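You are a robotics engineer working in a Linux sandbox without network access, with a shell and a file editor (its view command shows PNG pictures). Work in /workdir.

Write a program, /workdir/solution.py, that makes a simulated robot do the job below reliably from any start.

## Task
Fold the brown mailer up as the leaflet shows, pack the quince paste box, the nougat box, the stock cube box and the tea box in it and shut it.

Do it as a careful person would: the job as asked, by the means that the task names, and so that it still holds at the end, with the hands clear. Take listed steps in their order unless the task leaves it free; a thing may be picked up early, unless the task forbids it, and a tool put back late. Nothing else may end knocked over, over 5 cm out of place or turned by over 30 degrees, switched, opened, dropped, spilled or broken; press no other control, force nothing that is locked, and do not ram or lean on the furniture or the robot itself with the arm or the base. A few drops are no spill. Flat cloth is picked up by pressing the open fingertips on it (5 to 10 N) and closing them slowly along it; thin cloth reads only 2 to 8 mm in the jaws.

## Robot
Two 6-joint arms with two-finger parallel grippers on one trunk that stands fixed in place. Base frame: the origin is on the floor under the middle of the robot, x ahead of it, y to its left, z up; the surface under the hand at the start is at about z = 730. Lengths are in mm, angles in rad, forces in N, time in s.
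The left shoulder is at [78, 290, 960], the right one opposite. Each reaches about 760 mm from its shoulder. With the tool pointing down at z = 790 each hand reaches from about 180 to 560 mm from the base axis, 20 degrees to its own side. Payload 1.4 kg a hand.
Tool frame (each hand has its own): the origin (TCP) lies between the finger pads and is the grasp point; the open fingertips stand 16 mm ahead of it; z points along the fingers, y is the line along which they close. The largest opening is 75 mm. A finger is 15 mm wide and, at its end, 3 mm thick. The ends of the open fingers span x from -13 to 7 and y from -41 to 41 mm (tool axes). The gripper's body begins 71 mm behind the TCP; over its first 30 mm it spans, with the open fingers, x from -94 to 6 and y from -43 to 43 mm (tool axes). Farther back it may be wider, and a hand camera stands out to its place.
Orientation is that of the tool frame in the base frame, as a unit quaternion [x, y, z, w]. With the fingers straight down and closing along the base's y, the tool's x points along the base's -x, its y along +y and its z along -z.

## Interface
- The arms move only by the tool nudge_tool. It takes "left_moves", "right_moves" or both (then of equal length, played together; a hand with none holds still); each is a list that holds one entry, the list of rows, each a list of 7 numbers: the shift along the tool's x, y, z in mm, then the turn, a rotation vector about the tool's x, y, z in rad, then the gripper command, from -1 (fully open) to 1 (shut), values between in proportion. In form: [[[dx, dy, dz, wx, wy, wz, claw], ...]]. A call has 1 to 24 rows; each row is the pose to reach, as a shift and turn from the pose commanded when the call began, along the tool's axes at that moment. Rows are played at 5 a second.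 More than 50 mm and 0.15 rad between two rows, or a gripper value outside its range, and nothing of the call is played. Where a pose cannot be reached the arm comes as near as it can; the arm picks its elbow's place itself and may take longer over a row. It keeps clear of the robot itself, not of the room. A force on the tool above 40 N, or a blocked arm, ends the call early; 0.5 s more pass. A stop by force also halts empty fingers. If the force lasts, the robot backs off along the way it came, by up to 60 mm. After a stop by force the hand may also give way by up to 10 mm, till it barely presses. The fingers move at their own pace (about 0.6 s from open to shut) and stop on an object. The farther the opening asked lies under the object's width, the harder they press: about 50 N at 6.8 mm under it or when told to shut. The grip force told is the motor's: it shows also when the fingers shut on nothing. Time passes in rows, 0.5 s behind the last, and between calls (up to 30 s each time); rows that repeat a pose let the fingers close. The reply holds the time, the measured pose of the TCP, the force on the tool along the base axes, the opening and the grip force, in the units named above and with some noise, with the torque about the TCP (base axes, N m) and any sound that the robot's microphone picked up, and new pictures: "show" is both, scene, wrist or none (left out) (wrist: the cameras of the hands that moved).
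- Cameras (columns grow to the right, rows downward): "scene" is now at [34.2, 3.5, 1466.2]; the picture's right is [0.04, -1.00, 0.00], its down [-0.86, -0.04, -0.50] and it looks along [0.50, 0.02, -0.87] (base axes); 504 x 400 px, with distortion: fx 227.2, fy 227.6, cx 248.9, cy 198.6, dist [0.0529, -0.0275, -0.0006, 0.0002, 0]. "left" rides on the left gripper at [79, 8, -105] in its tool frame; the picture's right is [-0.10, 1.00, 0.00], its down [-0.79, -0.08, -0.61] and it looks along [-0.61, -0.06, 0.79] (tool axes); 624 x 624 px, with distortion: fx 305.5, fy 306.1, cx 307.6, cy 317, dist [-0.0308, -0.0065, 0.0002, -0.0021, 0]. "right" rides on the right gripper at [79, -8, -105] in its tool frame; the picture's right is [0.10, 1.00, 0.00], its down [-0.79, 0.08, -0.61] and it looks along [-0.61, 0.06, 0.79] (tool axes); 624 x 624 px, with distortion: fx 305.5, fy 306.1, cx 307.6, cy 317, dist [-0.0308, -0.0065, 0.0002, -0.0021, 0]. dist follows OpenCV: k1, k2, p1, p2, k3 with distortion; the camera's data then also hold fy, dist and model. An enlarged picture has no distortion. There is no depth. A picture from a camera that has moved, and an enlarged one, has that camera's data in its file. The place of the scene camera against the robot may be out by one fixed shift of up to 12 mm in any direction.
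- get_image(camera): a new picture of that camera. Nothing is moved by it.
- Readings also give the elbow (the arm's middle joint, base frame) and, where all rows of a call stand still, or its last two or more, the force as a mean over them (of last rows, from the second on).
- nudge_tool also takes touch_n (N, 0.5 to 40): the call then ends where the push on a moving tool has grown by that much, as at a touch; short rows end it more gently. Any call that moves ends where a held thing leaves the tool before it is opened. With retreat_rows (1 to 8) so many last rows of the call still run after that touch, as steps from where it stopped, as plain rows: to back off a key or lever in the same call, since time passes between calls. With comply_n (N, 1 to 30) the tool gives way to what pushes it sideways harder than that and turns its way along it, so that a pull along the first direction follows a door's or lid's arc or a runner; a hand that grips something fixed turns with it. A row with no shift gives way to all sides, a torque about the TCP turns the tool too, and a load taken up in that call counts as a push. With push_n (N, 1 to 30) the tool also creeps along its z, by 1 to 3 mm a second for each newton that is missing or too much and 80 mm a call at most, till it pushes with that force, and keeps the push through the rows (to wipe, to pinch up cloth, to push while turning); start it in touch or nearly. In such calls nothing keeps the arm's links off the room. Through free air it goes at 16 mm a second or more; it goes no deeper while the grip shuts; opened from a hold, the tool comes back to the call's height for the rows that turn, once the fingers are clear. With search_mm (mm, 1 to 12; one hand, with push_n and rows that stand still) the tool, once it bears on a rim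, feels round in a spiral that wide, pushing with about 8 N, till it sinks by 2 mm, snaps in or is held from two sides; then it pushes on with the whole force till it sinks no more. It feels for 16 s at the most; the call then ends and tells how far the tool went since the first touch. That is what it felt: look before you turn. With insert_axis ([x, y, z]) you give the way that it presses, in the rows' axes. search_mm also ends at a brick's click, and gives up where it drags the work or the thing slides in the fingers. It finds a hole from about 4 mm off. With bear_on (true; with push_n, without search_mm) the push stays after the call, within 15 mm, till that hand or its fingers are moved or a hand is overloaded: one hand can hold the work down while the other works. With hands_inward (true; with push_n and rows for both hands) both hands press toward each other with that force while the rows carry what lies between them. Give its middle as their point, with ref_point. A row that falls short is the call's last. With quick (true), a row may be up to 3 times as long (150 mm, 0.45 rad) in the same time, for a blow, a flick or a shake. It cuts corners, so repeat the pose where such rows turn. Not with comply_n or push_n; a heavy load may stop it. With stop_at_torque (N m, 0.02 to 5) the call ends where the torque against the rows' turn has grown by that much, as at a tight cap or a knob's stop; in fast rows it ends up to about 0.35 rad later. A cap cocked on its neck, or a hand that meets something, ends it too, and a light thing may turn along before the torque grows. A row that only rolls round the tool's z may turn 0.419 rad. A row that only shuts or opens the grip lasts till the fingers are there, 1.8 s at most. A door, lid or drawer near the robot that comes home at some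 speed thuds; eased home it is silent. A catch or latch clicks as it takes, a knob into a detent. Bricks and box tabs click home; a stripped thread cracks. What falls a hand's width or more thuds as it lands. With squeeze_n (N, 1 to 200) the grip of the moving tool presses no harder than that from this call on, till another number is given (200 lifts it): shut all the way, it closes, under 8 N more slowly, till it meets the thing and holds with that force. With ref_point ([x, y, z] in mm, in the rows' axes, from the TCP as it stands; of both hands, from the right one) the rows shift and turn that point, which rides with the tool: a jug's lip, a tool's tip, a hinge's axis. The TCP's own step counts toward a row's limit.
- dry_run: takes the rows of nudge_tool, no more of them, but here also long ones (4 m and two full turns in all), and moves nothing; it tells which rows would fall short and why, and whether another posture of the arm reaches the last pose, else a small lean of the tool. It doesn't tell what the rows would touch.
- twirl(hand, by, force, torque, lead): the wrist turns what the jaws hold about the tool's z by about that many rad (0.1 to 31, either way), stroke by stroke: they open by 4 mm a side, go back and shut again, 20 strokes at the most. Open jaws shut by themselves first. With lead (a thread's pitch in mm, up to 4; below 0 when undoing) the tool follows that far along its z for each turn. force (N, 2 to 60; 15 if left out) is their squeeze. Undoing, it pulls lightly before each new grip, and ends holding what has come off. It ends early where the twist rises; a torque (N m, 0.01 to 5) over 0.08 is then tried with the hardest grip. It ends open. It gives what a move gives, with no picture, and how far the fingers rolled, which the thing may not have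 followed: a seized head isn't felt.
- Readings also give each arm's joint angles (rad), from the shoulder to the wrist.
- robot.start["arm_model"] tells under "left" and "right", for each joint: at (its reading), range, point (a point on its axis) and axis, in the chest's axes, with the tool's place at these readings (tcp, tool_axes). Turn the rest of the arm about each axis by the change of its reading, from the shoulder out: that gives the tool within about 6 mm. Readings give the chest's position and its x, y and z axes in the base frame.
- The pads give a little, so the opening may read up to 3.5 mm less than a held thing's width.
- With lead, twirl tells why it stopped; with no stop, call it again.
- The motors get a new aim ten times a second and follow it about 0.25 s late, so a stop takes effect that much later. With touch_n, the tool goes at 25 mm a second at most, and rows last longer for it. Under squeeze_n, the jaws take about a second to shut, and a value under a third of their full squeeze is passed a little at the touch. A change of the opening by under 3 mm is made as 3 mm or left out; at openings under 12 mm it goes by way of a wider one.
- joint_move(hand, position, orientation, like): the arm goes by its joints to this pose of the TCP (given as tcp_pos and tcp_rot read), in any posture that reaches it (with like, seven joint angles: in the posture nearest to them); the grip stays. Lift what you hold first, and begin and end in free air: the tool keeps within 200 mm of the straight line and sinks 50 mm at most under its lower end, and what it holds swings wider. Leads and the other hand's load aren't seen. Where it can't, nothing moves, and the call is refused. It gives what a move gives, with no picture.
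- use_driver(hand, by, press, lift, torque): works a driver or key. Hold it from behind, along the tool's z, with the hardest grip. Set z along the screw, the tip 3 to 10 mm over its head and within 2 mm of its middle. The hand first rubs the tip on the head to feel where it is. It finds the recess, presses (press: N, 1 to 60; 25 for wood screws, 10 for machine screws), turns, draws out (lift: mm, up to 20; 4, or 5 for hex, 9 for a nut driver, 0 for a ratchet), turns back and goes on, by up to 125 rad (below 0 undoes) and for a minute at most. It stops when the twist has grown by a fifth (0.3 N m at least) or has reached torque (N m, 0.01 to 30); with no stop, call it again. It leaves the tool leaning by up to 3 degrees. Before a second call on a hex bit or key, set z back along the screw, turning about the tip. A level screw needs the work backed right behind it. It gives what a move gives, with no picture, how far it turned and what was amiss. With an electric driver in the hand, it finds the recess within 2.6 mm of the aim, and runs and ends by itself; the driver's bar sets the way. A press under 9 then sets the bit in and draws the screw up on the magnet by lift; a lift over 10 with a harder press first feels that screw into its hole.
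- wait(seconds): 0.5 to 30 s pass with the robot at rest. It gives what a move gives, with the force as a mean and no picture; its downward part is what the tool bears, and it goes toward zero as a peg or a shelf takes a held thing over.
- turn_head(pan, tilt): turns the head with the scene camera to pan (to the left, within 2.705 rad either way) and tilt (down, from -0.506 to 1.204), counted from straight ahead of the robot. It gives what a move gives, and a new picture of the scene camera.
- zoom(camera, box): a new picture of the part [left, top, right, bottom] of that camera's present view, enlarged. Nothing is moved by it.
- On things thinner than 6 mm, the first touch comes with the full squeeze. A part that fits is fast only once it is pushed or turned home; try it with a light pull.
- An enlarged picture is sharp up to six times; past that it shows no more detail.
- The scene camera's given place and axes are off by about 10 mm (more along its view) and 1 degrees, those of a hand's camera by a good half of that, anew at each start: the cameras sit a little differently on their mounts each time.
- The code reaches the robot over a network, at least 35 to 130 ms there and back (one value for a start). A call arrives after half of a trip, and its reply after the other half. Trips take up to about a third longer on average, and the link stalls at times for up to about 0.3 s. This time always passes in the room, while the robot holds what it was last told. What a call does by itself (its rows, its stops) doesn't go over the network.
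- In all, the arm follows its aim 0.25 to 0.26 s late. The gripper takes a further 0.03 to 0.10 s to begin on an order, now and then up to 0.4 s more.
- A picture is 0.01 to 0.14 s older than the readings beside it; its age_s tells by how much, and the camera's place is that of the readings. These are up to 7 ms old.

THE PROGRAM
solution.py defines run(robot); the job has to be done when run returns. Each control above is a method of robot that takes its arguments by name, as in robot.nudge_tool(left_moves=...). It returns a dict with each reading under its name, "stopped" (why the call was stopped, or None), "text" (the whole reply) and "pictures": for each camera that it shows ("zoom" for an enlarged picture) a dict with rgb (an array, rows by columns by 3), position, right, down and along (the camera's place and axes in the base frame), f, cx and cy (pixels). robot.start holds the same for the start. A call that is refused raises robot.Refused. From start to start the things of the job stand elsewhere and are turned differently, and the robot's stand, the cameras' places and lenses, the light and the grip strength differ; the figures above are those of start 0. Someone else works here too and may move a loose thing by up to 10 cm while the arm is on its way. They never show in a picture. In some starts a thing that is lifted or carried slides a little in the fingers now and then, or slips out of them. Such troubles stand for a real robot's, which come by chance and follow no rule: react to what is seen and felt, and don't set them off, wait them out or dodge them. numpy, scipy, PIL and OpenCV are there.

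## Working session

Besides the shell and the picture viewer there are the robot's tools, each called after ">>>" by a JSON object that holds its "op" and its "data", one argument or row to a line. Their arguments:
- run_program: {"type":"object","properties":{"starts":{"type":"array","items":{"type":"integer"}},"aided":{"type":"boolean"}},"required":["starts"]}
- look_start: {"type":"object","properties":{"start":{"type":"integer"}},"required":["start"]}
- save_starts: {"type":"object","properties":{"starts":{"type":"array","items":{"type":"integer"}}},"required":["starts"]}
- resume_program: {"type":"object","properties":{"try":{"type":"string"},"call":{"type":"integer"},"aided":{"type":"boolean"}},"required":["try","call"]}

Start 0 reads:
time: 0.0
left_tcp_pos: [301.1, 143.1, 967.4]
left_tcp_rot: [0.0, 1.0, -0.004, -0.001]
left_contact_force: [-0.7, 0.0, 0.6]
left_moment: [-0.02, -0.01, 0.0]
left_gripper_width: 75.0
left_finger_force: 0.1
left_joint angles: [0.499, 0.202, 0.0, 1.653, 1.285, 1.562, 0.499]
left_elbow: [123.9, 265.0, 1218.9]
right_tcp_pos: [322.7, -81.7, 942.7]
right_tcp_rot: [-0.001, 1.0, 0.006, 0.0]
right_contact_force: [-0.2, -0.3, -0.4]
right_moment: [0.0, -0.01, -0.01]
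right_gripper_width: 75.0
right_finger_force: 0.1
right_joint angles: [0.614, 0.403, 0.0, 1.487, 1.244, 1.562, 0.613]
right_elbow: [161.0, -229.1, 1203.0]
chest position: [0.1, 0.0, 960.0]
chest axes: [[1.0, 0.0, 0.0], [0.0, 1.0, 0.0], [0.0, 0.0, 1.0]]
head pan, tilt: [0.044, 1.047]
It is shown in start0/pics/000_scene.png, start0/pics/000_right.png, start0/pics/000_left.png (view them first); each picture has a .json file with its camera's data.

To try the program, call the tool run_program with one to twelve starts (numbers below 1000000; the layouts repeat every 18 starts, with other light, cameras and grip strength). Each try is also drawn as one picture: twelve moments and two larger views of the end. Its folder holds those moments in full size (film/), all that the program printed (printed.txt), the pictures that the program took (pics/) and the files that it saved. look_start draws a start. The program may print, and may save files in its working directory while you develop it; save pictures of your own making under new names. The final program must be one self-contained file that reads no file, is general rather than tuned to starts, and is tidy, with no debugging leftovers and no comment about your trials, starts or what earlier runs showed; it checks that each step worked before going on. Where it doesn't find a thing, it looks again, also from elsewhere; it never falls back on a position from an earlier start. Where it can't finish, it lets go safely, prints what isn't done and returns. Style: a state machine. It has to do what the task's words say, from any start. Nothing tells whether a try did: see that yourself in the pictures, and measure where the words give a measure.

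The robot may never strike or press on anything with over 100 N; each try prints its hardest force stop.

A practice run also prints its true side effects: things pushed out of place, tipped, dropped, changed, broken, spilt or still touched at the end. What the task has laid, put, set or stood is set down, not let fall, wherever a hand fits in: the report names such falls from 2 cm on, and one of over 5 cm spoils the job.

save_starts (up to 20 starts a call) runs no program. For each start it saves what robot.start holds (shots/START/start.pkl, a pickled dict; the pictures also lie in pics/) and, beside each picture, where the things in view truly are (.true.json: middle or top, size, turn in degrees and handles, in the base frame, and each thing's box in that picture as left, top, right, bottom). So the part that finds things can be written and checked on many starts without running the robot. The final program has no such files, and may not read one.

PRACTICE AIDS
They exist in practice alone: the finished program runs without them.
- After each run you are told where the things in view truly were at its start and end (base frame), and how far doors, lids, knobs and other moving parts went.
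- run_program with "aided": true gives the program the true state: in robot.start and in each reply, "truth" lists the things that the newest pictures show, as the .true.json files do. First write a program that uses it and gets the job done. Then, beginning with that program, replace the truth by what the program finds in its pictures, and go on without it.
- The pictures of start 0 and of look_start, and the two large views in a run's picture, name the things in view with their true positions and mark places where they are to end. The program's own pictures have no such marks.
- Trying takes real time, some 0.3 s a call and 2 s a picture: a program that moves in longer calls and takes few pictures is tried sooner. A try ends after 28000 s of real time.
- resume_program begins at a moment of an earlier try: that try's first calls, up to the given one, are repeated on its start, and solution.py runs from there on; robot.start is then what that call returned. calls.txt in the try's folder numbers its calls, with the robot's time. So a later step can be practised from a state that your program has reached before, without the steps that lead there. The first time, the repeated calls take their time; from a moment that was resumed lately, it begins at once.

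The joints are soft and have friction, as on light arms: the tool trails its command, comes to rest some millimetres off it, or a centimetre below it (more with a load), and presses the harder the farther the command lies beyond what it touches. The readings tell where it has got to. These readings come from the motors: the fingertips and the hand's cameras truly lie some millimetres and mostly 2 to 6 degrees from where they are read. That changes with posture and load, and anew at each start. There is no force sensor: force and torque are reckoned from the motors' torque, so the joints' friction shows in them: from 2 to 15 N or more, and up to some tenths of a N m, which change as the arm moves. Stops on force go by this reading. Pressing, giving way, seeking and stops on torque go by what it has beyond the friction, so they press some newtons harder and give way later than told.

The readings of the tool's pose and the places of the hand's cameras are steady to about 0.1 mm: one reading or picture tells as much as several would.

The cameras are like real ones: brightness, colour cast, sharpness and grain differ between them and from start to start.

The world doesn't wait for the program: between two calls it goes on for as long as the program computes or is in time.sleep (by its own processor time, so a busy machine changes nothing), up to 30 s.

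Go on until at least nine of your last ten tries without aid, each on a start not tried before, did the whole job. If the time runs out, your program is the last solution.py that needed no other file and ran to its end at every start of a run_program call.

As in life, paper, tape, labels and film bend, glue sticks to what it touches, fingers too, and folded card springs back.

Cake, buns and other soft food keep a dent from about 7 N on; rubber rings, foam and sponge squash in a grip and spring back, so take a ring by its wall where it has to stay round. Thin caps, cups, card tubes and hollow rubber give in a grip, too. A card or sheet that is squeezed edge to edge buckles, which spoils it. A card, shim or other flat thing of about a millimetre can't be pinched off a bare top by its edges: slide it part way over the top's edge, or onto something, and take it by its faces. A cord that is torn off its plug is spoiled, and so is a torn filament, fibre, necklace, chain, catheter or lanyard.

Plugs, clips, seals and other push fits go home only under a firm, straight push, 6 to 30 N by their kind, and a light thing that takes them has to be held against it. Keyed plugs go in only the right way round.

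```bash
cd /workdir; ls -laR . | head -50; nproc; free -g; python3 -c "import sys,numpy,scipy,cv2;print(sys.version,numpy.__version__,scipy.__version__,cv2.__version__)"; cat start0/pics/*.json
```

```text
.:
total 16
drwxr-xr-x  4 agent agent 4096 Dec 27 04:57 .
drwxr-xr-x 22 root  root  4096 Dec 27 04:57 ..
drwxr-xr-x  2 agent agent 4096 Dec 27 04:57 pics
drwxr-xr-x  3 agent agent 4096 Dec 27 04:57 start0

./pics:
total 8
drwxr-xr-x 2 agent agent 4096 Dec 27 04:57 .
drwxr-xr-x 4 agent agent 4096 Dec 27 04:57 ..

./start0:
total 12
drwxr-xr-x 3 agent agent 4096 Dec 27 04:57 .
drwxr-xr-x 4 agent agent 4096 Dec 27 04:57 ..
drwxr-xr-x 2 agent agent 4096 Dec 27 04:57 pics

./start0/pics:
total 1216
drwxr-xr-x 2 agent agent   4096 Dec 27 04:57 .
drwxr-xr-x 3 agent agent   4096 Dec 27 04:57 ..
-rw-r--r-- 1 agent agent    278 Jan  1  1970 000_left.json
-rw-r--r-- 1 agent agent 471681 Jan  1  1970 000_left.png
-rw-r--r-- 1 agent agent    276 Jan  1  1970 000_right.json
-rw-r--r-- 1 agent agent 488471 Jan  1  1970 000_right.png
-rw-r--r-- 1 agent agent    271 Jan  1  1970 000_scene.json
-rw-r--r-- 1 agent agent 255024 Jan  1  1970 000_scene.png
2
               total        used        free      shared  buff/cache   available
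Mem:               3           0           3           0           0           3
Swap:              0           0           0
3.13.15 (main, Aug  5 2026, 12:25:43) [GCC 15.3.0] 2.3.5 1.16.1 4.12.0
{"position": [222.7, 150.8, 1072.5], "right": [0.0979, 0.9952, -0.0086], "down": [0.7877, -0.0722, 0.6118], "along": [0.6082, -0.0667, -0.7909], "f": 305.5, "cx": 307.6, "cy": 317.0, "fy": 306.1, "dist": [-0.0308, -0.0065, 0.0002, -0.0021, 0], "model": "radial", "age_s": 0.034}{"position": [243.3, -90.2, 1046.7], "right": [-0.0986, 0.9951, 0.0114], "down": [0.7862, 0.0708, 0.6139], "along": [0.6101, 0.0695, -0.7893], "f": 305.5, "cx": 307.6, "cy": 317.0, "fy": 306.1, "dist": [-0.0308, -0.0065, 0.0002, -0.0021, 0], "model": "radial", "age_s": 0.039}{"position": [34.2, 3.5, 1466.2], "right": [0.0437, -0.999, 0.0], "down": [-0.8648, -0.0379, -0.5007], "along": [0.5002, 0.0219, -0.8656], "f": 227.2, "cx": 248.9, "cy": 198.6, "fy": 227.6, "dist": [0.0529, -0.0275, -0.0006, 0.0002, 0], "model": "radial", "age_s": 0.035}
```

View /workdir/start0/pics/000_scene.png

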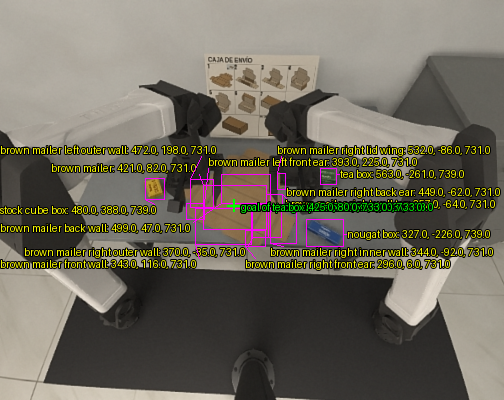

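View /workdir/start0/pics/000_right.png

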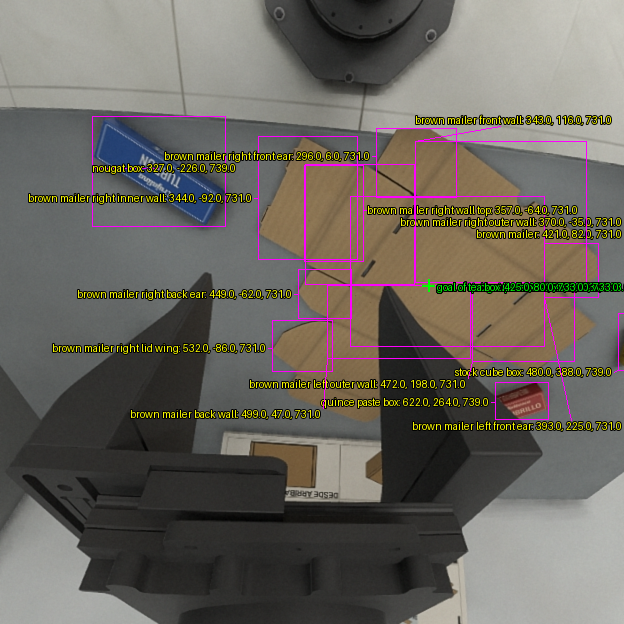

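View /workdir/start0/pics/000_left.png

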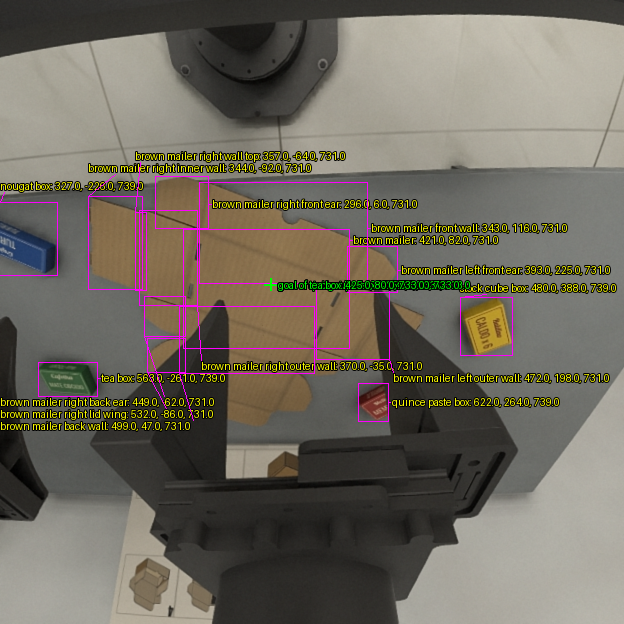

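>>> {"op": "save_starts", "data": {
  "starts": [0,1,2,3,4,5,6,7,8,9,10,11,12,13,14,15,16,17]
}}

```text
shots/0: start.pkl, pics/000_scene.true.json, pics/000_right.true.json, pics/000_left.true.json
shots/1: start.pkl, pics/000_scene.true.json, pics/000_right.true.json, pics/000_left.true.json
shots/2: start.pkl, pics/000_scene.true.json, pics/000_right.true.json, pics/000_left.true.json
shots/3: start.pkl, pics/000_scene.true.json, pics/000_right.true.json, pics/000_left.true.json
shots/4: start.pkl, pics/000_scene.true.json, pics/000_right.true.json, pics/000_left.true.json
shots/5: start.pkl, pics/000_scene.true.json, pics/000_right.true.json, pics/000_left.true.json
shots/6: start.pkl, pics/000_scene.true.json, pics/000_right.true.json, pics/000_left.true.json
shots/7: start.pkl, pics/000_scene.true.json, pics/000_right.true.json, pics/000_left.true.json
shots/8: start.pkl, pics/000_scene.true.json, pics/000_right.true.json, pics/000_left.true.json
shots/9: start.pkl, pics/000_scene.true.json, pics/000_right.true.json, pics/000_left.true.json
shots/10: start.pkl, pics/000_scene.true.json, pics/000_right.true.json, pics/000_left.true.json
shots/11: start.pkl, pics/000_scene.true.json, pics/000_right.true.json, pics/000_left.true.json
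shots/12: start.pkl, pics/000_scene.true.json, pics/000_right.true.json, pics/000_left.true.json
shots/13: start.pkl, pics/000_scene.true.json, pics/000_right.true.json, pics/000_left.true.json
shots/14: start.pkl, pics/000_scene.true.json, pics/000_right.true.json, pics/000_left.true.json
shots/15: start.pkl, pics/000_scene.true.json, pics/000_right.true.json, pics/000_left.true.json
shots/16: start.pkl, pics/000_scene.true.json, pics/000_right.true.json, pics/000_left.true.json
shots/17: start.pkl, pics/000_scene.true.json, pics/000_right.true.json, pics/000_left.true.json
```

>>> {"op": "look_start", "data": {
  "start": 1
}}

```text
time: 0.0
left_tcp_pos: [319.6, 90.9, 942.7]
left_tcp_rot: [0.002, 1.0, -0.003, -0.002]
left_contact_force: [0.5, -0.1, -0.2]
left_moment: [-0.01, -0.02, -0.02]
left_gripper_width: 75.1
left_finger_force: 0.0
left_joint angles: [0.6, 0.377, 0.0, 1.524, 1.239, 1.564, 0.595]
left_elbow: [156.9, 234.0, 1205.0]
right_tcp_pos: [297.0, -149.7, 1015.4]
right_tcp_rot: [-0.003, 1.0, 0.005, 0.0]
right_contact_force: [-0.3, 0.4, -0.5]
right_moment: [-0.02, 0.0, -0.02]
right_gripper_width: 75.1
right_finger_force: 0.1
right_joint angles: [0.487, 0.182, 0.0, 1.485, 1.47, 1.562, 0.482]
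right_elbow: [119.9, -268.0, 1219.9]
chest position: [-0.1, -0.1, 959.9]
chest axes: [[1.0, 0.0004, 0.0], [-0.0004, 1.0, 0.0], [0.0, 0.0, 1.0]]
head pan, tilt: [-0.122, 1.11]
pictures: runs/002_start1/pics/000_scene.png, runs/002_start1/pics/000_right.png, runs/002_start1/pics/000_left.png
```

```bash
cd /workdir; ls shots/0 shots/0/pics; python3 -c "
import json
for c in ['scene','left','right']:
    d=json.load(open(f'shots/0/pics/000_{c}.true.json'))
    print(c, type(d))
    if isinstance(d,dict):
        for k,v in d.items(): print(k,v)
    else:
        for v in d: print(v)
"
python3 -c "
import pickle
d=pickle.load(open('shots/0/start.pkl','rb'))
for k,v in d.items():
    if k=='pictures':
        for c,p in v.items(): print(c,{a:(b if a!='rgb' else b.shape) for a,b in p.items()})
    else: print(k,v)
"
```

```text
shots/0:
pics
start.pkl

shots/0/pics:
000_left.json
000_left.png
000_left.true.json
000_right.json
000_right.png
000_right.true.json
000_scene.json
000_scene.png
000_scene.true.json
scene <class 'dict'>
time_s 0.0
things [{'name': 'brown mailer', 'centre': [421.0, 82.0, 731.0], 'size': [196.0, 113.0, 3.0], 'yaw': -114.0, 'tilt': 0, 'foot_top_z': [730.0, 733.0], 'box': [203, 185, 266, 229]}, {'name': 'quince paste box', 'centre': [622.0, 264.0, 739.0], 'size': [80.0, 52.0, 19.0], 'yaw': 128.0, 'tilt': 0, 'foot_top_z': [730.0, 749.0]}, {'name': 'brown mailer inside', 'top': [425.0, 80.0, 733.0], 'size': [152.0, 86.0], 'yaw': -114.0}, {'name': 'nougat box', 'centre': [327.0, -226.0, 739.0], 'size': [110.0, 36.0, 18.0], 'yaw': -121.0, 'tilt': 0, 'foot_top_z': [730.0, 748.0], 'box': [306, 219, 343, 246]}, {'name': 'stock cube box', 'centre': [480.0, 388.0, 739.0], 'size': [74.0, 50.0, 18.0], 'yaw': 26.0, 'tilt': 0, 'foot_top_z': [730.0, 748.0], 'box': [145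, 178, 164, 199]}, {'name': 'tea box', 'centre': [563.0, -261.0, 739.0], 'size': [72.0, 54.0, 19.0], 'yaw': 83.0, 'tilt': 0, 'foot_top_z': [730.0, 749.0], 'box': [320, 168, 336, 184]}, {'name': 'brown mailer right inner wall', 'centre': [344.0, -92.0, 731.0], 'handles': [[336.0, -111.0, 731.0]], 'moves': 'turns', 'axis': [-0.91, 0.4, 0.0], 'pivot': [355.0, -67.0, 731.0], 'now': 0.0, 'shut_open': [90.0, 0.0], 'box': [270, 211, 296, 243]}, {'name': 'brown mailer right wall top', 'centre': [357.0, -64.0, 731.0], 'moves': 'turns', 'axis': [-0.91, 0.4, 0.0], 'pivot': [358.0, -60.0, 731.0], 'now': 0.0, 'shut_open': [90.0, 0.0], 'box': [268, 210, 281, 237]}, {'name': 'brown mailer right outer wall', 'centre': [370.0, -35.0, 731.0], 'moves': 'turns', 'axis': [-0.91, 0.4, 0.0], 'pivot': [381.0, -8.0, 731.0], 'now': -0.0, 'shut_open': [90.0, 0.0], 'box': [252, 204, 281, 237]}, {'name': 'brown mailer right front ear', 'centre': [296.0, 6.0, 731.0], 'handles': [[292.0, -14.0, 731.0]], 'moves': 'turns', 'axis': [-0.91, 0.4, 0.0], 'pivot': [304.0, 29.0, 731.0], 'now': -0.0, 'shut_open': [90.0, 0.0], 'box': [245, 230, 265, 246]}, {'name': 'brown mailer front wall', 'centre': [343.0, 116.0, 731.0], 'moves': 'turns', 'axis': [0.4, 0.91, 0.0], 'pivot': [369.0, 104.0, 731.0], 'now': 0.0, 'shut_open': [90.0, 0.0], 'box': [195, 208, 251, 244]}, {'name': 'brown mailer right back ear', 'centre': [449.0, -62.0, 731.0], 'handles': [[438.0, -78.0, 731.0]], 'moves': 'turns', 'axis': [-0.91, 0.4, 0.0], 'pivot': [461.0, -40.0, 731.0], 'now': 0.0, 'shut_open': [90.0, 0.0], 'box': [266, 194, 282, 208]}, {'name': 'brown mailer left front ear', 'centre': [393.0, 225.0, 731.0], 'handles': [[404.0, 241.0, 731.0]], 'moves': 'turns', 'axis': [0.91, -0.4, 0.0], 'pivot': [381.0, 203.0, 731.0], 'now': -0.0, 'shut_open':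 [90.0, 0.0], 'box': [186, 203, 204, 219]}, {'name': 'brown mailer right lid wing', 'centre': [532.0, -86.0, 731.0], 'handles': [[535.0, -108.0, 731.0]], 'moves': 'turns', 'axis': [-0.91, 0.4, 0.0], 'pivot': [538.0, -65.0, 731.0], 'now': 0.0, 'shut_open': [90.0, 0.0], 'box': [277, 173, 285, 189]}, {'name': 'brown mailer left outer wall', 'centre': [472.0, 198.0, 731.0], 'moves': 'turns', 'axis': [0.91, -0.4, 0.0], 'pivot': [461.0, 171.0, 731.0], 'now': -0.0, 'shut_open': [90.0, 0.0], 'box': [190, 179, 213, 207]}, {'name': 'brown mailer back wall', 'centre': [499.0, 47.0, 731.0], 'moves': 'turns', 'axis': [-0.4, -0.91, 0.0], 'pivot': [473.0, 59.0, 731.0], 'now': -0.0, 'shut_open': [90.0, 0.0], 'box': [221, 174, 270, 203]}]
left <class 'dict'>
time_s 0.0
things [{'name': 'brown mailer', 'centre': [421.0, 82.0, 731.0], 'size': [196.0, 113.0, 3.0], 'yaw': -114.0, 'tilt': 0, 'foot_top_z': [730.0, 733.0], 'box': [183, 229, 349, 348]}, {'name': 'quince paste box', 'centre': [622.0, 264.0, 739.0], 'size': [80.0, 52.0, 19.0], 'yaw': 128.0, 'tilt': 0, 'foot_top_z': [730.0, 749.0], 'box': [358, 383, 388, 421]}, {'name': 'brown mailer inside', 'top': [425.0, 80.0, 733.0], 'size': [152.0, 86.0], 'yaw': -114.0}, {'name': 'nougat box', 'centre': [327.0, -226.0, 739.0], 'size': [110.0, 36.0, 18.0], 'yaw': -121.0, 'tilt': 0, 'foot_top_z': [730.0, 748.0], 'box': [-49, 202, 57, 275]}, {'name': 'stock cube box', 'centre': [480.0, 388.0, 739.0], 'size': [74.0, 50.0, 18.0], 'yaw': 26.0, 'tilt': 0, 'foot_top_z': [730.0, 748.0], 'box': [460, 297, 512, 355]}, {'name': 'tea box', 'centre': [563.0, -261.0, 739.0], 'size': [72.0, 54.0, 19.0], 'yaw': 83.0, 'tilt': 0, 'foot_top_z': [730.0, 749.0], 'box': [38, 362, 97, 396]}, {'name': 'brown mailer right inner wall', 'centre': [344.0, -92.0, 731.0], 'handles':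 [[336.0, -111.0, 731.0]], 'moves': 'turns', 'axis': [-0.91, 0.4, 0.0], 'pivot': [355.0, -67.0, 731.0], 'now': 0.0, 'shut_open': [90.0, 0.0], 'box': [88, 196, 142, 289]}, {'name': 'brown mailer right wall top', 'centre': [357.0, -64.0, 731.0], 'moves': 'turns', 'axis': [-0.91, 0.4, 0.0], 'pivot': [358.0, -60.0, 731.0], 'now': 0.0, 'shut_open': [90.0, 0.0], 'box': [135, 212, 146, 290]}, {'name': 'brown mailer right outer wall', 'centre': [370.0, -35.0, 731.0], 'moves': 'turns', 'axis': [-0.91, 0.4, 0.0], 'pivot': [381.0, -8.0, 731.0], 'now': -0.0, 'shut_open': [90.0, 0.0], 'box': [139, 210, 197, 305]}, {'name': 'brown mailer right front ear', 'centre': [296.0, 6.0, 731.0], 'handles': [[292.0, -14.0, 731.0]], 'moves': 'turns', 'axis': [-0.91, 0.4, 0.0], 'pivot': [304.0, 29.0, 731.0], 'now': -0.0, 'shut_open': [90.0, 0.0], 'box': [155, 176, 208, 228]}, {'name': 'brown mailer front wall', 'centre': [343.0, 116.0, 731.0], 'moves': 'turns', 'axis': [0.4, 0.91, 0.0], 'pivot': [369.0, 104.0, 731.0], 'now': 0.0, 'shut_open': [90.0, 0.0], 'box': [199, 182, 367, 283]}, {'name': 'brown mailer right back ear', 'centre': [449.0, -62.0, 731.0], 'handles': [[438.0, -78.0, 731.0]], 'moves': 'turns', 'axis': [-0.91, 0.4, 0.0], 'pivot': [461.0, -40.0, 731.0], 'now': 0.0, 'shut_open': [90.0, 0.0], 'box': [144, 296, 185, 336]}, {'name': 'brown mailer left front ear', 'centre': [393.0, 225.0, 731.0], 'handles': [[404.0, 241.0, 731.0]], 'moves': 'turns', 'axis': [0.91, -0.4, 0.0], 'pivot': [381.0, 203.0, 731.0], 'now': -0.0, 'shut_open': [90.0, 0.0], 'box': [347, 246, 397, 292]}, {'name': 'brown mailer right lid wing', 'centre': [532.0, -86.0, 731.0], 'handles': [[535.0, -108.0, 731.0]], 'moves': 'turns', 'axis': [-0.91, 0.4, 0.0], 'pivot': [538.0, -65.0, 731.0], 'now': 0.0, 'shut_open': [90.0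, 0.0], 'box': [147, 338, 185, 372]}, {'name': 'brown mailer left outer wall', 'centre': [472.0, 198.0, 731.0], 'moves': 'turns', 'axis': [0.91, -0.4, 0.0], 'pivot': [461.0, 171.0, 731.0], 'now': -0.0, 'shut_open': [90.0, 0.0], 'box': [316, 284, 389, 359]}, {'name': 'brown mailer back wall', 'centre': [499.0, 47.0, 731.0], 'moves': 'turns', 'axis': [-0.4, -0.91, 0.0], 'pivot': [473.0, 59.0, 731.0], 'now': -0.0, 'shut_open': [90.0, 0.0], 'box': [179, 306, 314, 373]}]
right <class 'dict'>
time_s 0.0
things [{'name': 'brown mailer', 'centre': [421.0, 82.0, 731.0], 'size': [196.0, 113.0, 3.0], 'yaw': -114.0, 'tilt': 0, 'foot_top_z': [730.0, 733.0], 'box': [350, 196, 544, 346]}, {'name': 'quince paste box', 'centre': [622.0, 264.0, 739.0], 'size': [80.0, 52.0, 19.0], 'yaw': 128.0, 'tilt': 0, 'foot_top_z': [730.0, 749.0], 'box': [495, 382, 548, 419]}, {'name': 'brown mailer inside', 'top': [425.0, 80.0, 733.0], 'size': [152.0, 86.0], 'yaw': -114.0}, {'name': 'nougat box', 'centre': [327.0, -226.0, 739.0], 'size': [110.0, 36.0, 18.0], 'yaw': -121.0, 'tilt': 0, 'foot_top_z': [730.0, 748.0], 'box': [92, 116, 225, 226]}, {'name': 'stock cube box', 'centre': [480.0, 388.0, 739.0], 'size': [74.0, 50.0, 18.0], 'yaw': 26.0, 'tilt': 0, 'foot_top_z': [730.0, 748.0], 'box': [618, 313, 667, 370]}, {'name': 'tea box', 'centre': [563.0, -261.0, 739.0], 'size': [72.0, 54.0, 19.0], 'yaw': 83.0, 'tilt': 0, 'foot_top_z': [730.0, 749.0]}, {'name': 'brown mailer right inner wall', 'centre': [344.0, -92.0, 731.0], 'handles': [[336.0, -111.0, 731.0]], 'moves': 'turns', 'axis': [-0.91, 0.4, 0.0], 'pivot': [355.0, -67.0, 731.0], 'now': 0.0, 'shut_open': [90.0, 0.0], 'box': [258, 136, 357, 259]}, {'name': 'brown mailer right wall top', 'centre': [357.0, -64.0, 731.0], 'moves': 'turns', 'axis': [-0.91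, 0.4, 0.0], 'pivot': [358.0, -60.0, 731.0], 'now': 0.0, 'shut_open': [90.0, 0.0], 'box': [304, 165, 363, 261]}, {'name': 'brown mailer right outer wall', 'centre': [370.0, -35.0, 731.0], 'moves': 'turns', 'axis': [-0.91, 0.4, 0.0], 'pivot': [381.0, -8.0, 731.0], 'now': -0.0, 'shut_open': [90.0, 0.0], 'box': [305, 164, 414, 284]}, {'name': 'brown mailer right front ear', 'centre': [296.0, 6.0, 731.0], 'handles': [[292.0, -14.0, 731.0]], 'moves': 'turns', 'axis': [-0.91, 0.4, 0.0], 'pivot': [304.0, 29.0, 731.0], 'now': -0.0, 'shut_open': [90.0, 0.0], 'box': [376, 128, 456, 197]}, {'name': 'brown mailer front wall', 'centre': [343.0, 116.0, 731.0], 'moves': 'turns', 'axis': [0.4, 0.91, 0.0], 'pivot': [369.0, 104.0, 731.0], 'now': 0.0, 'shut_open': [90.0, 0.0], 'box': [415, 141, 586, 282]}, {'name': 'brown mailer right back ear', 'centre': [449.0, -62.0, 731.0], 'handles': [[438.0, -78.0, 731.0]], 'moves': 'turns', 'axis': [-0.91, 0.4, 0.0], 'pivot': [461.0, -40.0, 731.0], 'now': 0.0, 'shut_open': [90.0, 0.0], 'box': [298, 269, 351, 318]}, {'name': 'brown mailer left front ear', 'centre': [393.0, 225.0, 731.0], 'handles': [[404.0, 241.0, 731.0]], 'moves': 'turns', 'axis': [0.91, -0.4, 0.0], 'pivot': [381.0, 203.0, 731.0], 'now': -0.0, 'shut_open': [90.0, 0.0], 'box': [544, 243, 598, 297]}, {'name': 'brown mailer right lid wing', 'centre': [532.0, -86.0, 731.0], 'handles': [[535.0, -108.0, 731.0]], 'moves': 'turns', 'axis': [-0.91, 0.4, 0.0], 'pivot': [538.0, -65.0, 731.0], 'now': 0.0, 'shut_open': [90.0, 0.0], 'box': [272, 320, 332, 371]}, {'name': 'brown mailer left outer wall', 'centre': [472.0, 198.0, 731.0], 'moves': 'turns', 'axis': [0.91, -0.4, 0.0], 'pivot': [461.0, 171.0, 731.0], 'now': -0.0, 'shut_open': [90.0, 0.0], 'box': [472, 282, 574, 361]}, {'name': 'brown mailer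 back wall', 'centre': [499.0, 47.0, 731.0], 'moves': 'turns', 'axis': [-0.4, -0.91, 0.0], 'pivot': [473.0, 59.0, 731.0], 'now': -0.0, 'shut_open': [90.0, 0.0], 'box': [327, 285, 470, 358]}]
stopped None
text time: 0.0
left_tcp_pos: [301.1, 143.1, 967.4]
left_tcp_rot: [0.0, 1.0, -0.004, -0.001]
left_contact_force: [-0.7, 0.0, 0.6]
left_moment: [-0.02, -0.01, 0.0]
left_gripper_width: 75.0
left_finger_force: 0.1
left_joint angles: [0.499, 0.202, 0.0, 1.653, 1.285, 1.562, 0.499]
left_elbow: [123.9, 265.0, 1218.9]
right_tcp_pos: [322.7, -81.7, 942.7]
right_tcp_rot: [-0.001, 1.0, 0.006, 0.0]
right_contact_force: [-0.2, -0.3, -0.4]
right_moment: [0.0, -0.01, -0.01]
right_gripper_width: 75.0
right_finger_force: 0.1
right_joint angles: [0.614, 0.403, 0.0, 1.487, 1.244, 1.562, 0.613]
right_elbow: [161.0, -229.1, 1203.0]
chest position: [0.1, 0.0, 960.0]
chest axes: [[1.0, 0.0, 0.0], [0.0, 1.0, 0.0], [0.0, 0.0, 1.0]]
head pan, tilt: [0.044, 1.047]
time 0.0
left_tcp_pos [301.1, 143.1, 967.4]
left_tcp_rot [0.0, 1.0, -0.004, -0.001]
left_contact_force [-0.7, 0.0, 0.6]
left_moment [-0.02, -0.01, 0.0]
left_gripper_width 75.0
left_finger_force 0.1
left_joint angles [0.499, 0.202, 0.0, 1.653, 1.285, 1.562, 0.499]
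left_elbow [123.9, 265.0, 1218.9]
right_tcp_pos [322.7, -81.7, 942.7]
right_tcp_rot [-0.001, 1.0, 0.006, 0.0]
right_contact_force [-0.2, -0.3, -0.4]
right_moment [0.0, -0.01, -0.01]
right_gripper_width 75.0
right_finger_force 0.1
right_joint angles [0.614, 0.403, 0.0, 1.487, 1.244, 1.562, 0.613]
right_elbow [161.0, -229.1, 1203.0]
chest position [0.1, 0.0, 960.0]
chest axes [[1.0, 0.0, 0.0], [0.0, 1.0, 0.0], [0.0, 0.0, 1.0]]
head pan, tilt [0.044, 1.047]
scene {'position': array([  34.2,    3.5, 1466.2]), 'right': array([ 0.0437, -0.999 ,  0.    ]), 'down': array([-0.8648, -0.0379, -0.5007]), 'along': array([ 0.5002,  0.0219, -0.8656]), 'f': 227.2, 'cx': 248.9, 'cy': 198.6, 'fy': 227.6, 'dist': array([ 0.0529, -0.0275, -0.0006,  0.0002,  0.    ]), 'model': 'radial', 'age_s': 0.035, 'rgb': (400, 504, 3)}
right {'position': array([ 243.3,  -90.2, 1046.7]), 'right': array([-0.0986,  0.9951,  0.0114]), 'down': array([0.7862, 0.0708, 0.6139]), 'along': array([ 0.6101,  0.0695, -0.7893]), 'f': 305.5, 'cx': 307.6, 'cy': 317.0, 'fy': 306.1, 'dist': array([-0.0308, -0.0065,  0.0002, -0.0021,  0.    ]), 'model': 'radial', 'age_s': 0.039, 'rgb': (624, 624, 3)}
left {'position': array([ 222.7,  150.8, 1072.5]), 'right': array([ 0.0979,  0.9952, -0.0086]), 'down': array([ 0.7877, -0.0722,  0.6118]), 'along': array([ 0.6082, -0.0667, -0.7909]), 'f': 305.5, 'cx': 307.6, 'cy': 317.0, 'fy': 306.1, 'dist': array([-0.0308, -0.0065,  0.0002, -0.0021,  0.    ]), 'model': 'radial', 'age_s': 0.034, 'rgb': (624, 624, 3)}
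arm_model {'left': {'at': [0.49847, 0.20211, 0.0, 1.65318, 1.28386, 1.56242, 0.49829], 'range': [[-2.58309, 3.01942], [-1.53589, 2.05949], [0.0, 0.0], [0.03491, 3.05433], [-1.53589, 1.53589], [0.03491, 3.10669], [-2.05949, 2.05949]], 'point': [[60.0, 300.0, -40.9], [77.6, 290.4, 0.0], [77.6, 290.4, 0.0], [124.1, 265.1, 258.6], [345.4, 144.6, 247.4], [380.3, 125.6, 173.5], [345.5, 144.2, 138.1]], 'axis': [[0.0, 0.0, -1.0], [0.4781, 0.8783, 0.0], [0.0, 0.0, 0.0], [0.4781, 0.8783, 0.0], [0.4781, 0.8783, 0.0], [0.8783, -0.4781, 0.0024], [0.002, 0.0086, 1.0]], 'slides': [False, False, False, False, False, False, False], 'tcp': [301.3, 143.1, 7.2], 'tool_axes': [[-1.0, 0.0002, 0.002], [0.0002, 1.0, -0.0086], [-0.002, -0.0086, -1.0]]}, 'right': {'at': [0.61453, 0.40265, 0.0, 1.4872, 1.24477, 1.56155, 0.61296], 'range': [[-2.58309, 3.01942], [-1.53589, 2.05949], [0.0, 0.0], [0.03491, 3.05433], [-1.53589, 1.53589], [0.03491, 3.10669], [-2.05949, 2.05949]], 'point': [[60.0, -300.0, -40.9], [76.3, -288.4, 0.0], [76.3, -288.4, 0.0], [160.9, -228.8, 242.9], [366.3, -83.8, 223.0], [399.0, -60.8, 149.3], [366.8, -83.1, 113.7]], 'axis': [[0.0, 0.0, 1.0], [-0.5765, 0.8171, 0.0], [0.0, 0.0, 0.0], [-0.5765, 0.8171, 0.0], [-0.5765, 0.8171, 0.0], [-0.8171, -0.5765, -0.007], [0.0004, 0.0115, -0.9999]], 'slides': [False, False, False, False, False, False, False], 'tcp': [322.8, -81.7, -17.3], 'tool_axes': [[-1.0, -0.0016, -0.0005], [-0.0016, 0.9999, 0.0115], [0.0004, 0.0115, -0.9999]]}}
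```

View /workdir/runs/002_start1/pics/000_scene.png

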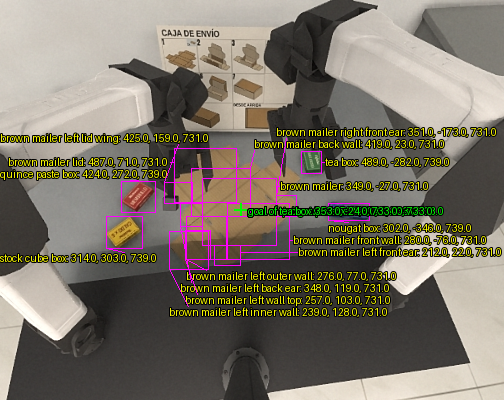

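```bash
cd /workdir; cat > /tmp/survey.py <<'E'
import json,pickle,numpy as np
from PIL import Image
for s in range(18):
    th={}
    for c in ['scene','left','right']:
        for t in json.load(open(f'shots/{s}/pics/000_{c}.true.json'))['things']: th[t['name']]=t
    d=pickle.load(open(f'shots/{s}/start.pkl','rb'))
    print(s,[k for k in d if 'head' in k], d['head pan, tilt'], d['chest position'])
    for n,t in th.items():
        if 'moves' not in t: print('   ',n,t.get('centre',t.get('top')),t['size'],t['yaw'],t.get('foot_top_z'))
ims=[Image.open(f'shots/{s}/pics/000_scene.png') for s in range(18)]
W=Image.new('RGB',(504*3,400*3))
for k in range(2):
  for i in range(9): W.paste(ims[i+9*k],((i%3)*504,(i//3)*400))
  W.save(f'/tmp/sc{k}.png')
E
python3 /tmp/survey.py
```

```text
0 ['head pan, tilt'] [0.044, 1.047] [0.1, 0.0, 960.0]
    brown mailer [421.0, 82.0, 731.0] [196.0, 113.0, 3.0] -114.0 [730.0, 733.0]
    quince paste box [622.0, 264.0, 739.0] [80.0, 52.0, 19.0] 128.0 [730.0, 749.0]
    brown mailer inside [425.0, 80.0, 733.0] [152.0, 86.0] -114.0 None
    nougat box [327.0, -226.0, 739.0] [110.0, 36.0, 18.0] -121.0 [730.0, 748.0]
    stock cube box [480.0, 388.0, 739.0] [74.0, 50.0, 18.0] 26.0 [730.0, 748.0]
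    tea box [563.0, -261.0, 739.0] [72.0, 54.0, 19.0] 83.0 [730.0, 749.0]
1 ['head pan, tilt'] [-0.122, 1.11] [-0.1, -0.1, 959.9]
    brown mailer [349.0, -27.0, 731.0] [196.0, 113.0, 3.0] -55.0 [730.0, 733.0]
    quince paste box [424.0, 272.0, 739.0] [80.0, 52.0, 19.0] -38.0 [730.0, 749.0]
    brown mailer inside [353.0, -24.0, 733.0] [152.0, 86.0] -55.0 None
    nougat box [302.0, -346.0, 739.0] [110.0, 36.0, 18.0] -103.0 [730.0, 748.0]
    stock cube box [314.0, 303.0, 739.0] [74.0, 50.0, 18.0] 126.0 [730.0, 748.0]
    tea box [489.0, -282.0, 739.0] [72.0, 54.0, 19.0] 179.0 [730.0, 749.0]
2 ['head pan, tilt'] [-0.024, 1.04] [-0.3, -0.1, 960.0]
    brown mailer [437.0, -49.0, 731.0] [196.0, 113.0, 3.0] -47.0 [730.0, 733.0]
    quince paste box [552.0, 295.0, 739.0] [80.0, 52.0, 19.0] 179.0 [730.0, 749.0]
    brown mailer inside [440.0, -46.0, 733.0] [152.0, 86.0] -47.0 None
    nougat box [373.0, -368.0, 739.0] [110.0, 36.0, 18.0] 141.0 [730.0, 748.0]
    stock cube box [420.0, 352.0, 739.0] [74.0, 50.0, 18.0] -148.0 [730.0, 748.0]
    tea box [556.0, -388.0, 739.0] [72.0, 54.0, 19.0] -171.0 [730.0, 749.0]
3 ['head pan, tilt'] [0.091, 1.201] [-0.1, -0.0, 960.2]
    brown mailer [303.0, 139.0, 731.0] [196.0, 113.0, 3.0] -120.0 [730.0, 733.0]
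    quince paste box [483.0, 420.0, 739.0] [80.0, 52.0, 19.0] 169.0 [730.0, 749.0]
    brown mailer inside [307.0, 137.0, 733.0] [152.0, 86.0] -120.0 None
    nougat box [272.0, -265.0, 739.0] [110.0, 36.0, 18.0] -69.0 [730.0, 748.0]
    stock cube box [306.0, 436.0, 739.0] [74.0, 50.0, 18.0] -131.0 [730.0, 748.0]
    tea box [496.0, -188.0, 739.0] [72.0, 54.0, 19.0] 177.0 [730.0, 749.0]
4 ['head pan, tilt'] [0.066, 1.061] [-0.1, -0.0, 960.1]
    brown mailer [420.0, -18.0, 731.0] [196.0, 113.0, 3.0] 135.0 [730.0, 733.0]
    quince paste box [510.0, 369.0, 739.0] [80.0, 52.0, 19.0] 177.0 [730.0, 749.0]
    brown mailer inside [417.0, -21.0, 733.0] [152.0, 86.0] 135.0 None
    nougat box [421.0, -336.0, 739.0] [110.0, 36.0, 18.0] 80.0 [730.0, 748.0]
    stock cube box [382.0, 404.0, 739.0] [74.0, 50.0, 18.0] 110.0 [730.0, 748.0]
    tea box [584.0, -266.0, 739.0] [72.0, 54.0, 19.0] -46.0 [730.0, 749.0]
5 ['head pan, tilt'] [-0.091, 1.093] [-0.1, -0.0, 960.0]
    brown mailer [449.0, 87.0, 731.0] [196.0, 113.0, 3.0] -104.0 [730.0, 733.0]
    quince paste box [547.0, 339.0, 739.0] [80.0, 52.0, 19.0] -42.0 [730.0, 749.0]
    brown mailer inside [452.0, 86.0, 733.0] [152.0, 86.0] -104.0 None
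    nougat box [398.0, -339.0, 739.0] [110.0, 36.0, 18.0] -148.0 [730.0, 748.0]
    stock cube box [327.0, 262.0, 739.0] [74.0, 50.0, 18.0] -69.0 [730.0, 748.0]
    tea box [538.0, -157.0, 739.0] [72.0, 54.0, 19.0] -119.0 [730.0, 749.0]
6 ['head pan, tilt'] [-0.112, 1.063] [0.1, -0.0, 959.9]
    brown mailer [396.0, -54.0, 731.0] [196.0, 113.0, 3.0] -60.0 [730.0, 733.0]
    quince paste box [379.0, 304.0, 739.0] [80.0, 52.0, 19.0] 24.0 [730.0, 749.0]
    brown mailer inside [399.0, -52.0, 733.0] [152.0, 86.0] -60.0 None
    nougat box [272.0, -411.0, 739.0] [110.0, 36.0, 18.0] -127.0 [730.0, 748.0]
    stock cube box [447.0, 176.0, 739.0] [74.0, 50.0, 18.0] 44.0 [730.0, 748.0]
    tea box [555.0, -279.0, 739.0] [72.0, 54.0, 19.0] -140.0 [730.0, 749.0]
7 ['head pan, tilt'] [-0.054, 1.201] [0.2, -0.0, 960.1]
    brown mailer [301.0, 64.0, 731.0] [196.0, 113.0, 3.0] -81.0 [730.0, 733.0]
    quince paste box [429.0, 279.0, 739.0] [80.0, 52.0, 19.0] 59.0 [730.0, 749.0]
    brown mailer inside [305.0, 65.0, 733.0] [152.0, 86.0] -81.0 None
    nougat box [249.0, -258.0, 739.0] [110.0, 36.0, 18.0] -63.0 [730.0, 748.0]
    stock cube box [259.0, 338.0, 739.0] [74.0, 50.0, 18.0] -106.0 [730.0, 748.0]
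    tea box [422.0, -252.0, 739.0] [72.0, 54.0, 19.0] -63.0 [730.0, 749.0]
8 ['head pan, tilt'] [-0.216, 1.087] [-0.0, 0.1, 960.1]
    brown mailer [343.0, 15.0, 731.0] [196.0, 113.0, 3.0] 160.0 [730.0, 733.0]
    quince paste box [537.0, 213.0, 739.0] [80.0, 52.0, 19.0] 7.0 [730.0, 749.0]
    brown mailer inside [341.0, 11.0, 733.0] [152.0, 86.0] 160.0 None
    nougat box [352.0, -368.0, 739.0] [110.0, 36.0, 18.0] 57.0 [730.0, 748.0]
    stock cube box [283.0, 264.0, 739.0] [74.0, 50.0, 18.0] 3.0 [730.0, 748.0]
    tea box [529.0, -375.0, 739.0] [72.0, 54.0, 19.0] -95.0 [730.0, 749.0]
9 ['head pan, tilt'] [-0.106, 1.068] [0.1, 0.1, 960.2]
    brown mailer [422.0, -60.0, 731.0] [196.0, 113.0, 3.0] 111.0 [730.0, 733.0]
    quince paste box [368.0, 378.0, 739.0] [80.0, 52.0, 19.0] -107.0 [730.0, 749.0]
    brown mailer inside [419.0, -62.0, 733.0] [152.0, 86.0] 111.0 None
    nougat box [358.0, -353.0, 739.0] [110.0, 36.0, 18.0] 50.0 [730.0, 748.0]
    stock cube box [237.0, 290.0, 739.0] [74.0, 50.0, 18.0] 176.0 [730.0, 748.0]
    tea box [539.0, -371.0, 739.0] [72.0, 54.0, 19.0] 19.0 [730.0, 749.0]
10 ['head pan, tilt'] [-0.098, 1.011] [-0.1, 0.2, 960.1]
    brown mailer [442.0, 18.0, 731.0] [196.0, 113.0, 3.0] -98.0 [730.0, 733.0]
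    quince paste box [586.0, 232.0, 739.0] [80.0, 52.0, 19.0] -3.0 [730.0, 749.0]
    brown mailer inside [446.0, 17.0, 733.0] [152.0, 86.0] -98.0 None
    nougat box [577.0, -325.0, 739.0] [110.0, 36.0, 18.0] -43.0 [730.0, 748.0]
    stock cube box [462.0, 293.0, 739.0] [74.0, 50.0, 18.0] 23.0 [730.0, 748.0]
    tea box [411.0, -419.0, 739.0] [72.0, 54.0, 19.0] 159.0 [730.0, 749.0]
11 ['head pan, tilt'] [-0.11, 0.885] [0.0, 0.2, 959.8]
    brown mailer [392.0, 9.0, 731.0] [196.0, 113.0, 3.0] -80.0 [730.0, 733.0]
    quince paste box [584.0, 423.0, 739.0] [80.0, 52.0, 19.0] 153.0 [730.0, 749.0]
    brown mailer inside [396.0, 10.0, 733.0] [152.0, 86.0] -80.0 None
    nougat box [426.0, -305.0, 739.0] [110.0, 36.0, 18.0] -129.0 [730.0, 748.0]
    stock cube box [591.0, 259.0, 739.0] [74.0, 50.0, 18.0] -99.0 [730.0, 748.0]
    tea box [580.0, -180.0, 739.0] [72.0, 54.0, 19.0] -139.0 [730.0, 749.0]
12 ['head pan, tilt'] [0.274, 1.112] [0.0, 0.0, 960.0]
    brown mailer [519.0, 24.0, 732.0] [196.0, 113.0, 3.0] 49.0 [730.0, 733.0]
    quince paste box [614.0, 389.0, 739.0] [80.0, 52.0, 19.0] 148.0 [730.0, 749.0]
    brown mailer inside [516.0, 26.0, 733.0] [152.0, 86.0] 49.0 None
    nougat box [420.0, -191.0, 739.0] [110.0, 36.0, 18.0] -179.0 [730.0, 748.0]
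    stock cube box [472.0, 487.0, 739.0] [74.0, 50.0, 18.0] 33.0 [730.0, 748.0]
    tea box [624.0, -183.0, 739.0] [72.0, 54.0, 19.0] -166.0 [730.0, 749.0]
13 ['head pan, tilt'] [-0.021, 1.009] [-0.1, -0.0, 959.9]
    brown mailer [465.0, -16.0, 731.0] [196.0, 113.0, 3.0] -112.0 [730.0, 733.0]
    quince paste box [579.0, 317.0, 739.0] [80.0, 52.0, 19.0] 170.0 [730.0, 749.0]
    brown mailer inside [468.0, -18.0, 733.0] [152.0, 86.0] -112.0 None
    nougat box [416.0, -356.0, 739.0] [110.0, 36.0, 18.0] -152.0 [730.0, 748.0]
    stock cube box [425.0, 274.0, 739.0] [74.0, 50.0, 18.0] -119.0 [730.0, 748.0]
    tea box [673.0, -393.0, 739.0] [72.0, 54.0, 19.0] -164.0 [730.0, 749.0]
14 ['head pan, tilt'] [-0.019, 1.0] [-0.2, -0.0, 959.8]
    brown mailer [448.0, 68.0, 731.0] [196.0, 113.0, 3.0] -90.0 [730.0, 733.0]
    quince paste box [609.0, 252.0, 739.0] [80.0, 52.0, 19.0] -175.0 [730.0, 749.0]
    brown mailer inside [452.0, 68.0, 733.0] [152.0, 86.0] -90.0 None
    nougat box [464.0, -359.0, 739.0] [110.0, 36.0, 18.0] -113.0 [730.0, 748.0]
    stock cube box [495.0, 337.0, 739.0] [74.0, 50.0, 18.0] 114.0 [730.0, 748.0]
    tea box [554.0, -218.0, 739.0] [72.0, 54.0, 19.0] 103.0 [730.0, 749.0]
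15 ['head pan, tilt'] [0.087, 0.925] [-0.0, -0.0, 960.1]
    brown mailer [407.0, 88.0, 731.0] [196.0, 113.0, 3.0] -115.0 [730.0, 733.0]
    quince paste box [401.0, 312.0, 739.0] [80.0, 52.0, 19.0] -118.0 [730.0, 749.0]
    brown mailer inside [410.0, 87.0, 733.0] [152.0, 86.0] -115.0 None
    nougat box [437.0, -299.0, 739.0] [110.0, 36.0, 18.0] -171.0 [730.0, 748.0]
    stock cube box [457.0, 485.0, 739.0] [74.0, 50.0, 18.0] 122.0 [730.0, 748.0]
    tea box [559.0, -198.0, 739.0] [72.0, 54.0, 19.0] -120.0 [730.0, 749.0]
16 ['head pan, tilt'] [0.005, 1.045] [0.0, -0.0, 960.0]
    brown mailer [432.0, -38.0, 731.0] [196.0, 113.0, 3.0] -119.0 [730.0, 733.0]
    quince paste box [570.0, 236.0, 739.0] [80.0, 52.0, 19.0] -119.0 [730.0, 749.0]
    brown mailer inside [435.0, -40.0, 733.0] [152.0, 86.0] -119.0 None
    nougat box [372.0, -340.0, 739.0] [110.0, 36.0, 18.0] 75.0 [730.0, 748.0]
    stock cube box [353.0, 344.0, 739.0] [74.0, 50.0, 18.0] 148.0 [730.0, 748.0]
    tea box [536.0, -314.0, 739.0] [72.0, 54.0, 19.0] -48.0 [730.0, 749.0]
17 ['head pan, tilt'] [0.054, 1.122] [0.1, 0.1, 960.1]
    brown mailer [317.0, 74.0, 731.0] [196.0, 113.0, 3.0] -79.0 [730.0, 733.0]
    quince paste box [451.0, 347.0, 739.0] [80.0, 52.0, 19.0] -64.0 [730.0, 749.0]
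    brown mailer inside [321.0, 75.0, 733.0] [152.0, 86.0] -79.0 None
    nougat box [286.0, -312.0, 739.0] [110.0, 36.0, 18.0] 72.0 [730.0, 748.0]
    stock cube box [260.0, 424.0, 739.0] [74.0, 50.0, 18.0] 1.0 [730.0, 748.0]
    tea box [490.0, -204.0, 739.0] [72.0, 54.0, 19.0] -142.0 [730.0, 749.0]
```

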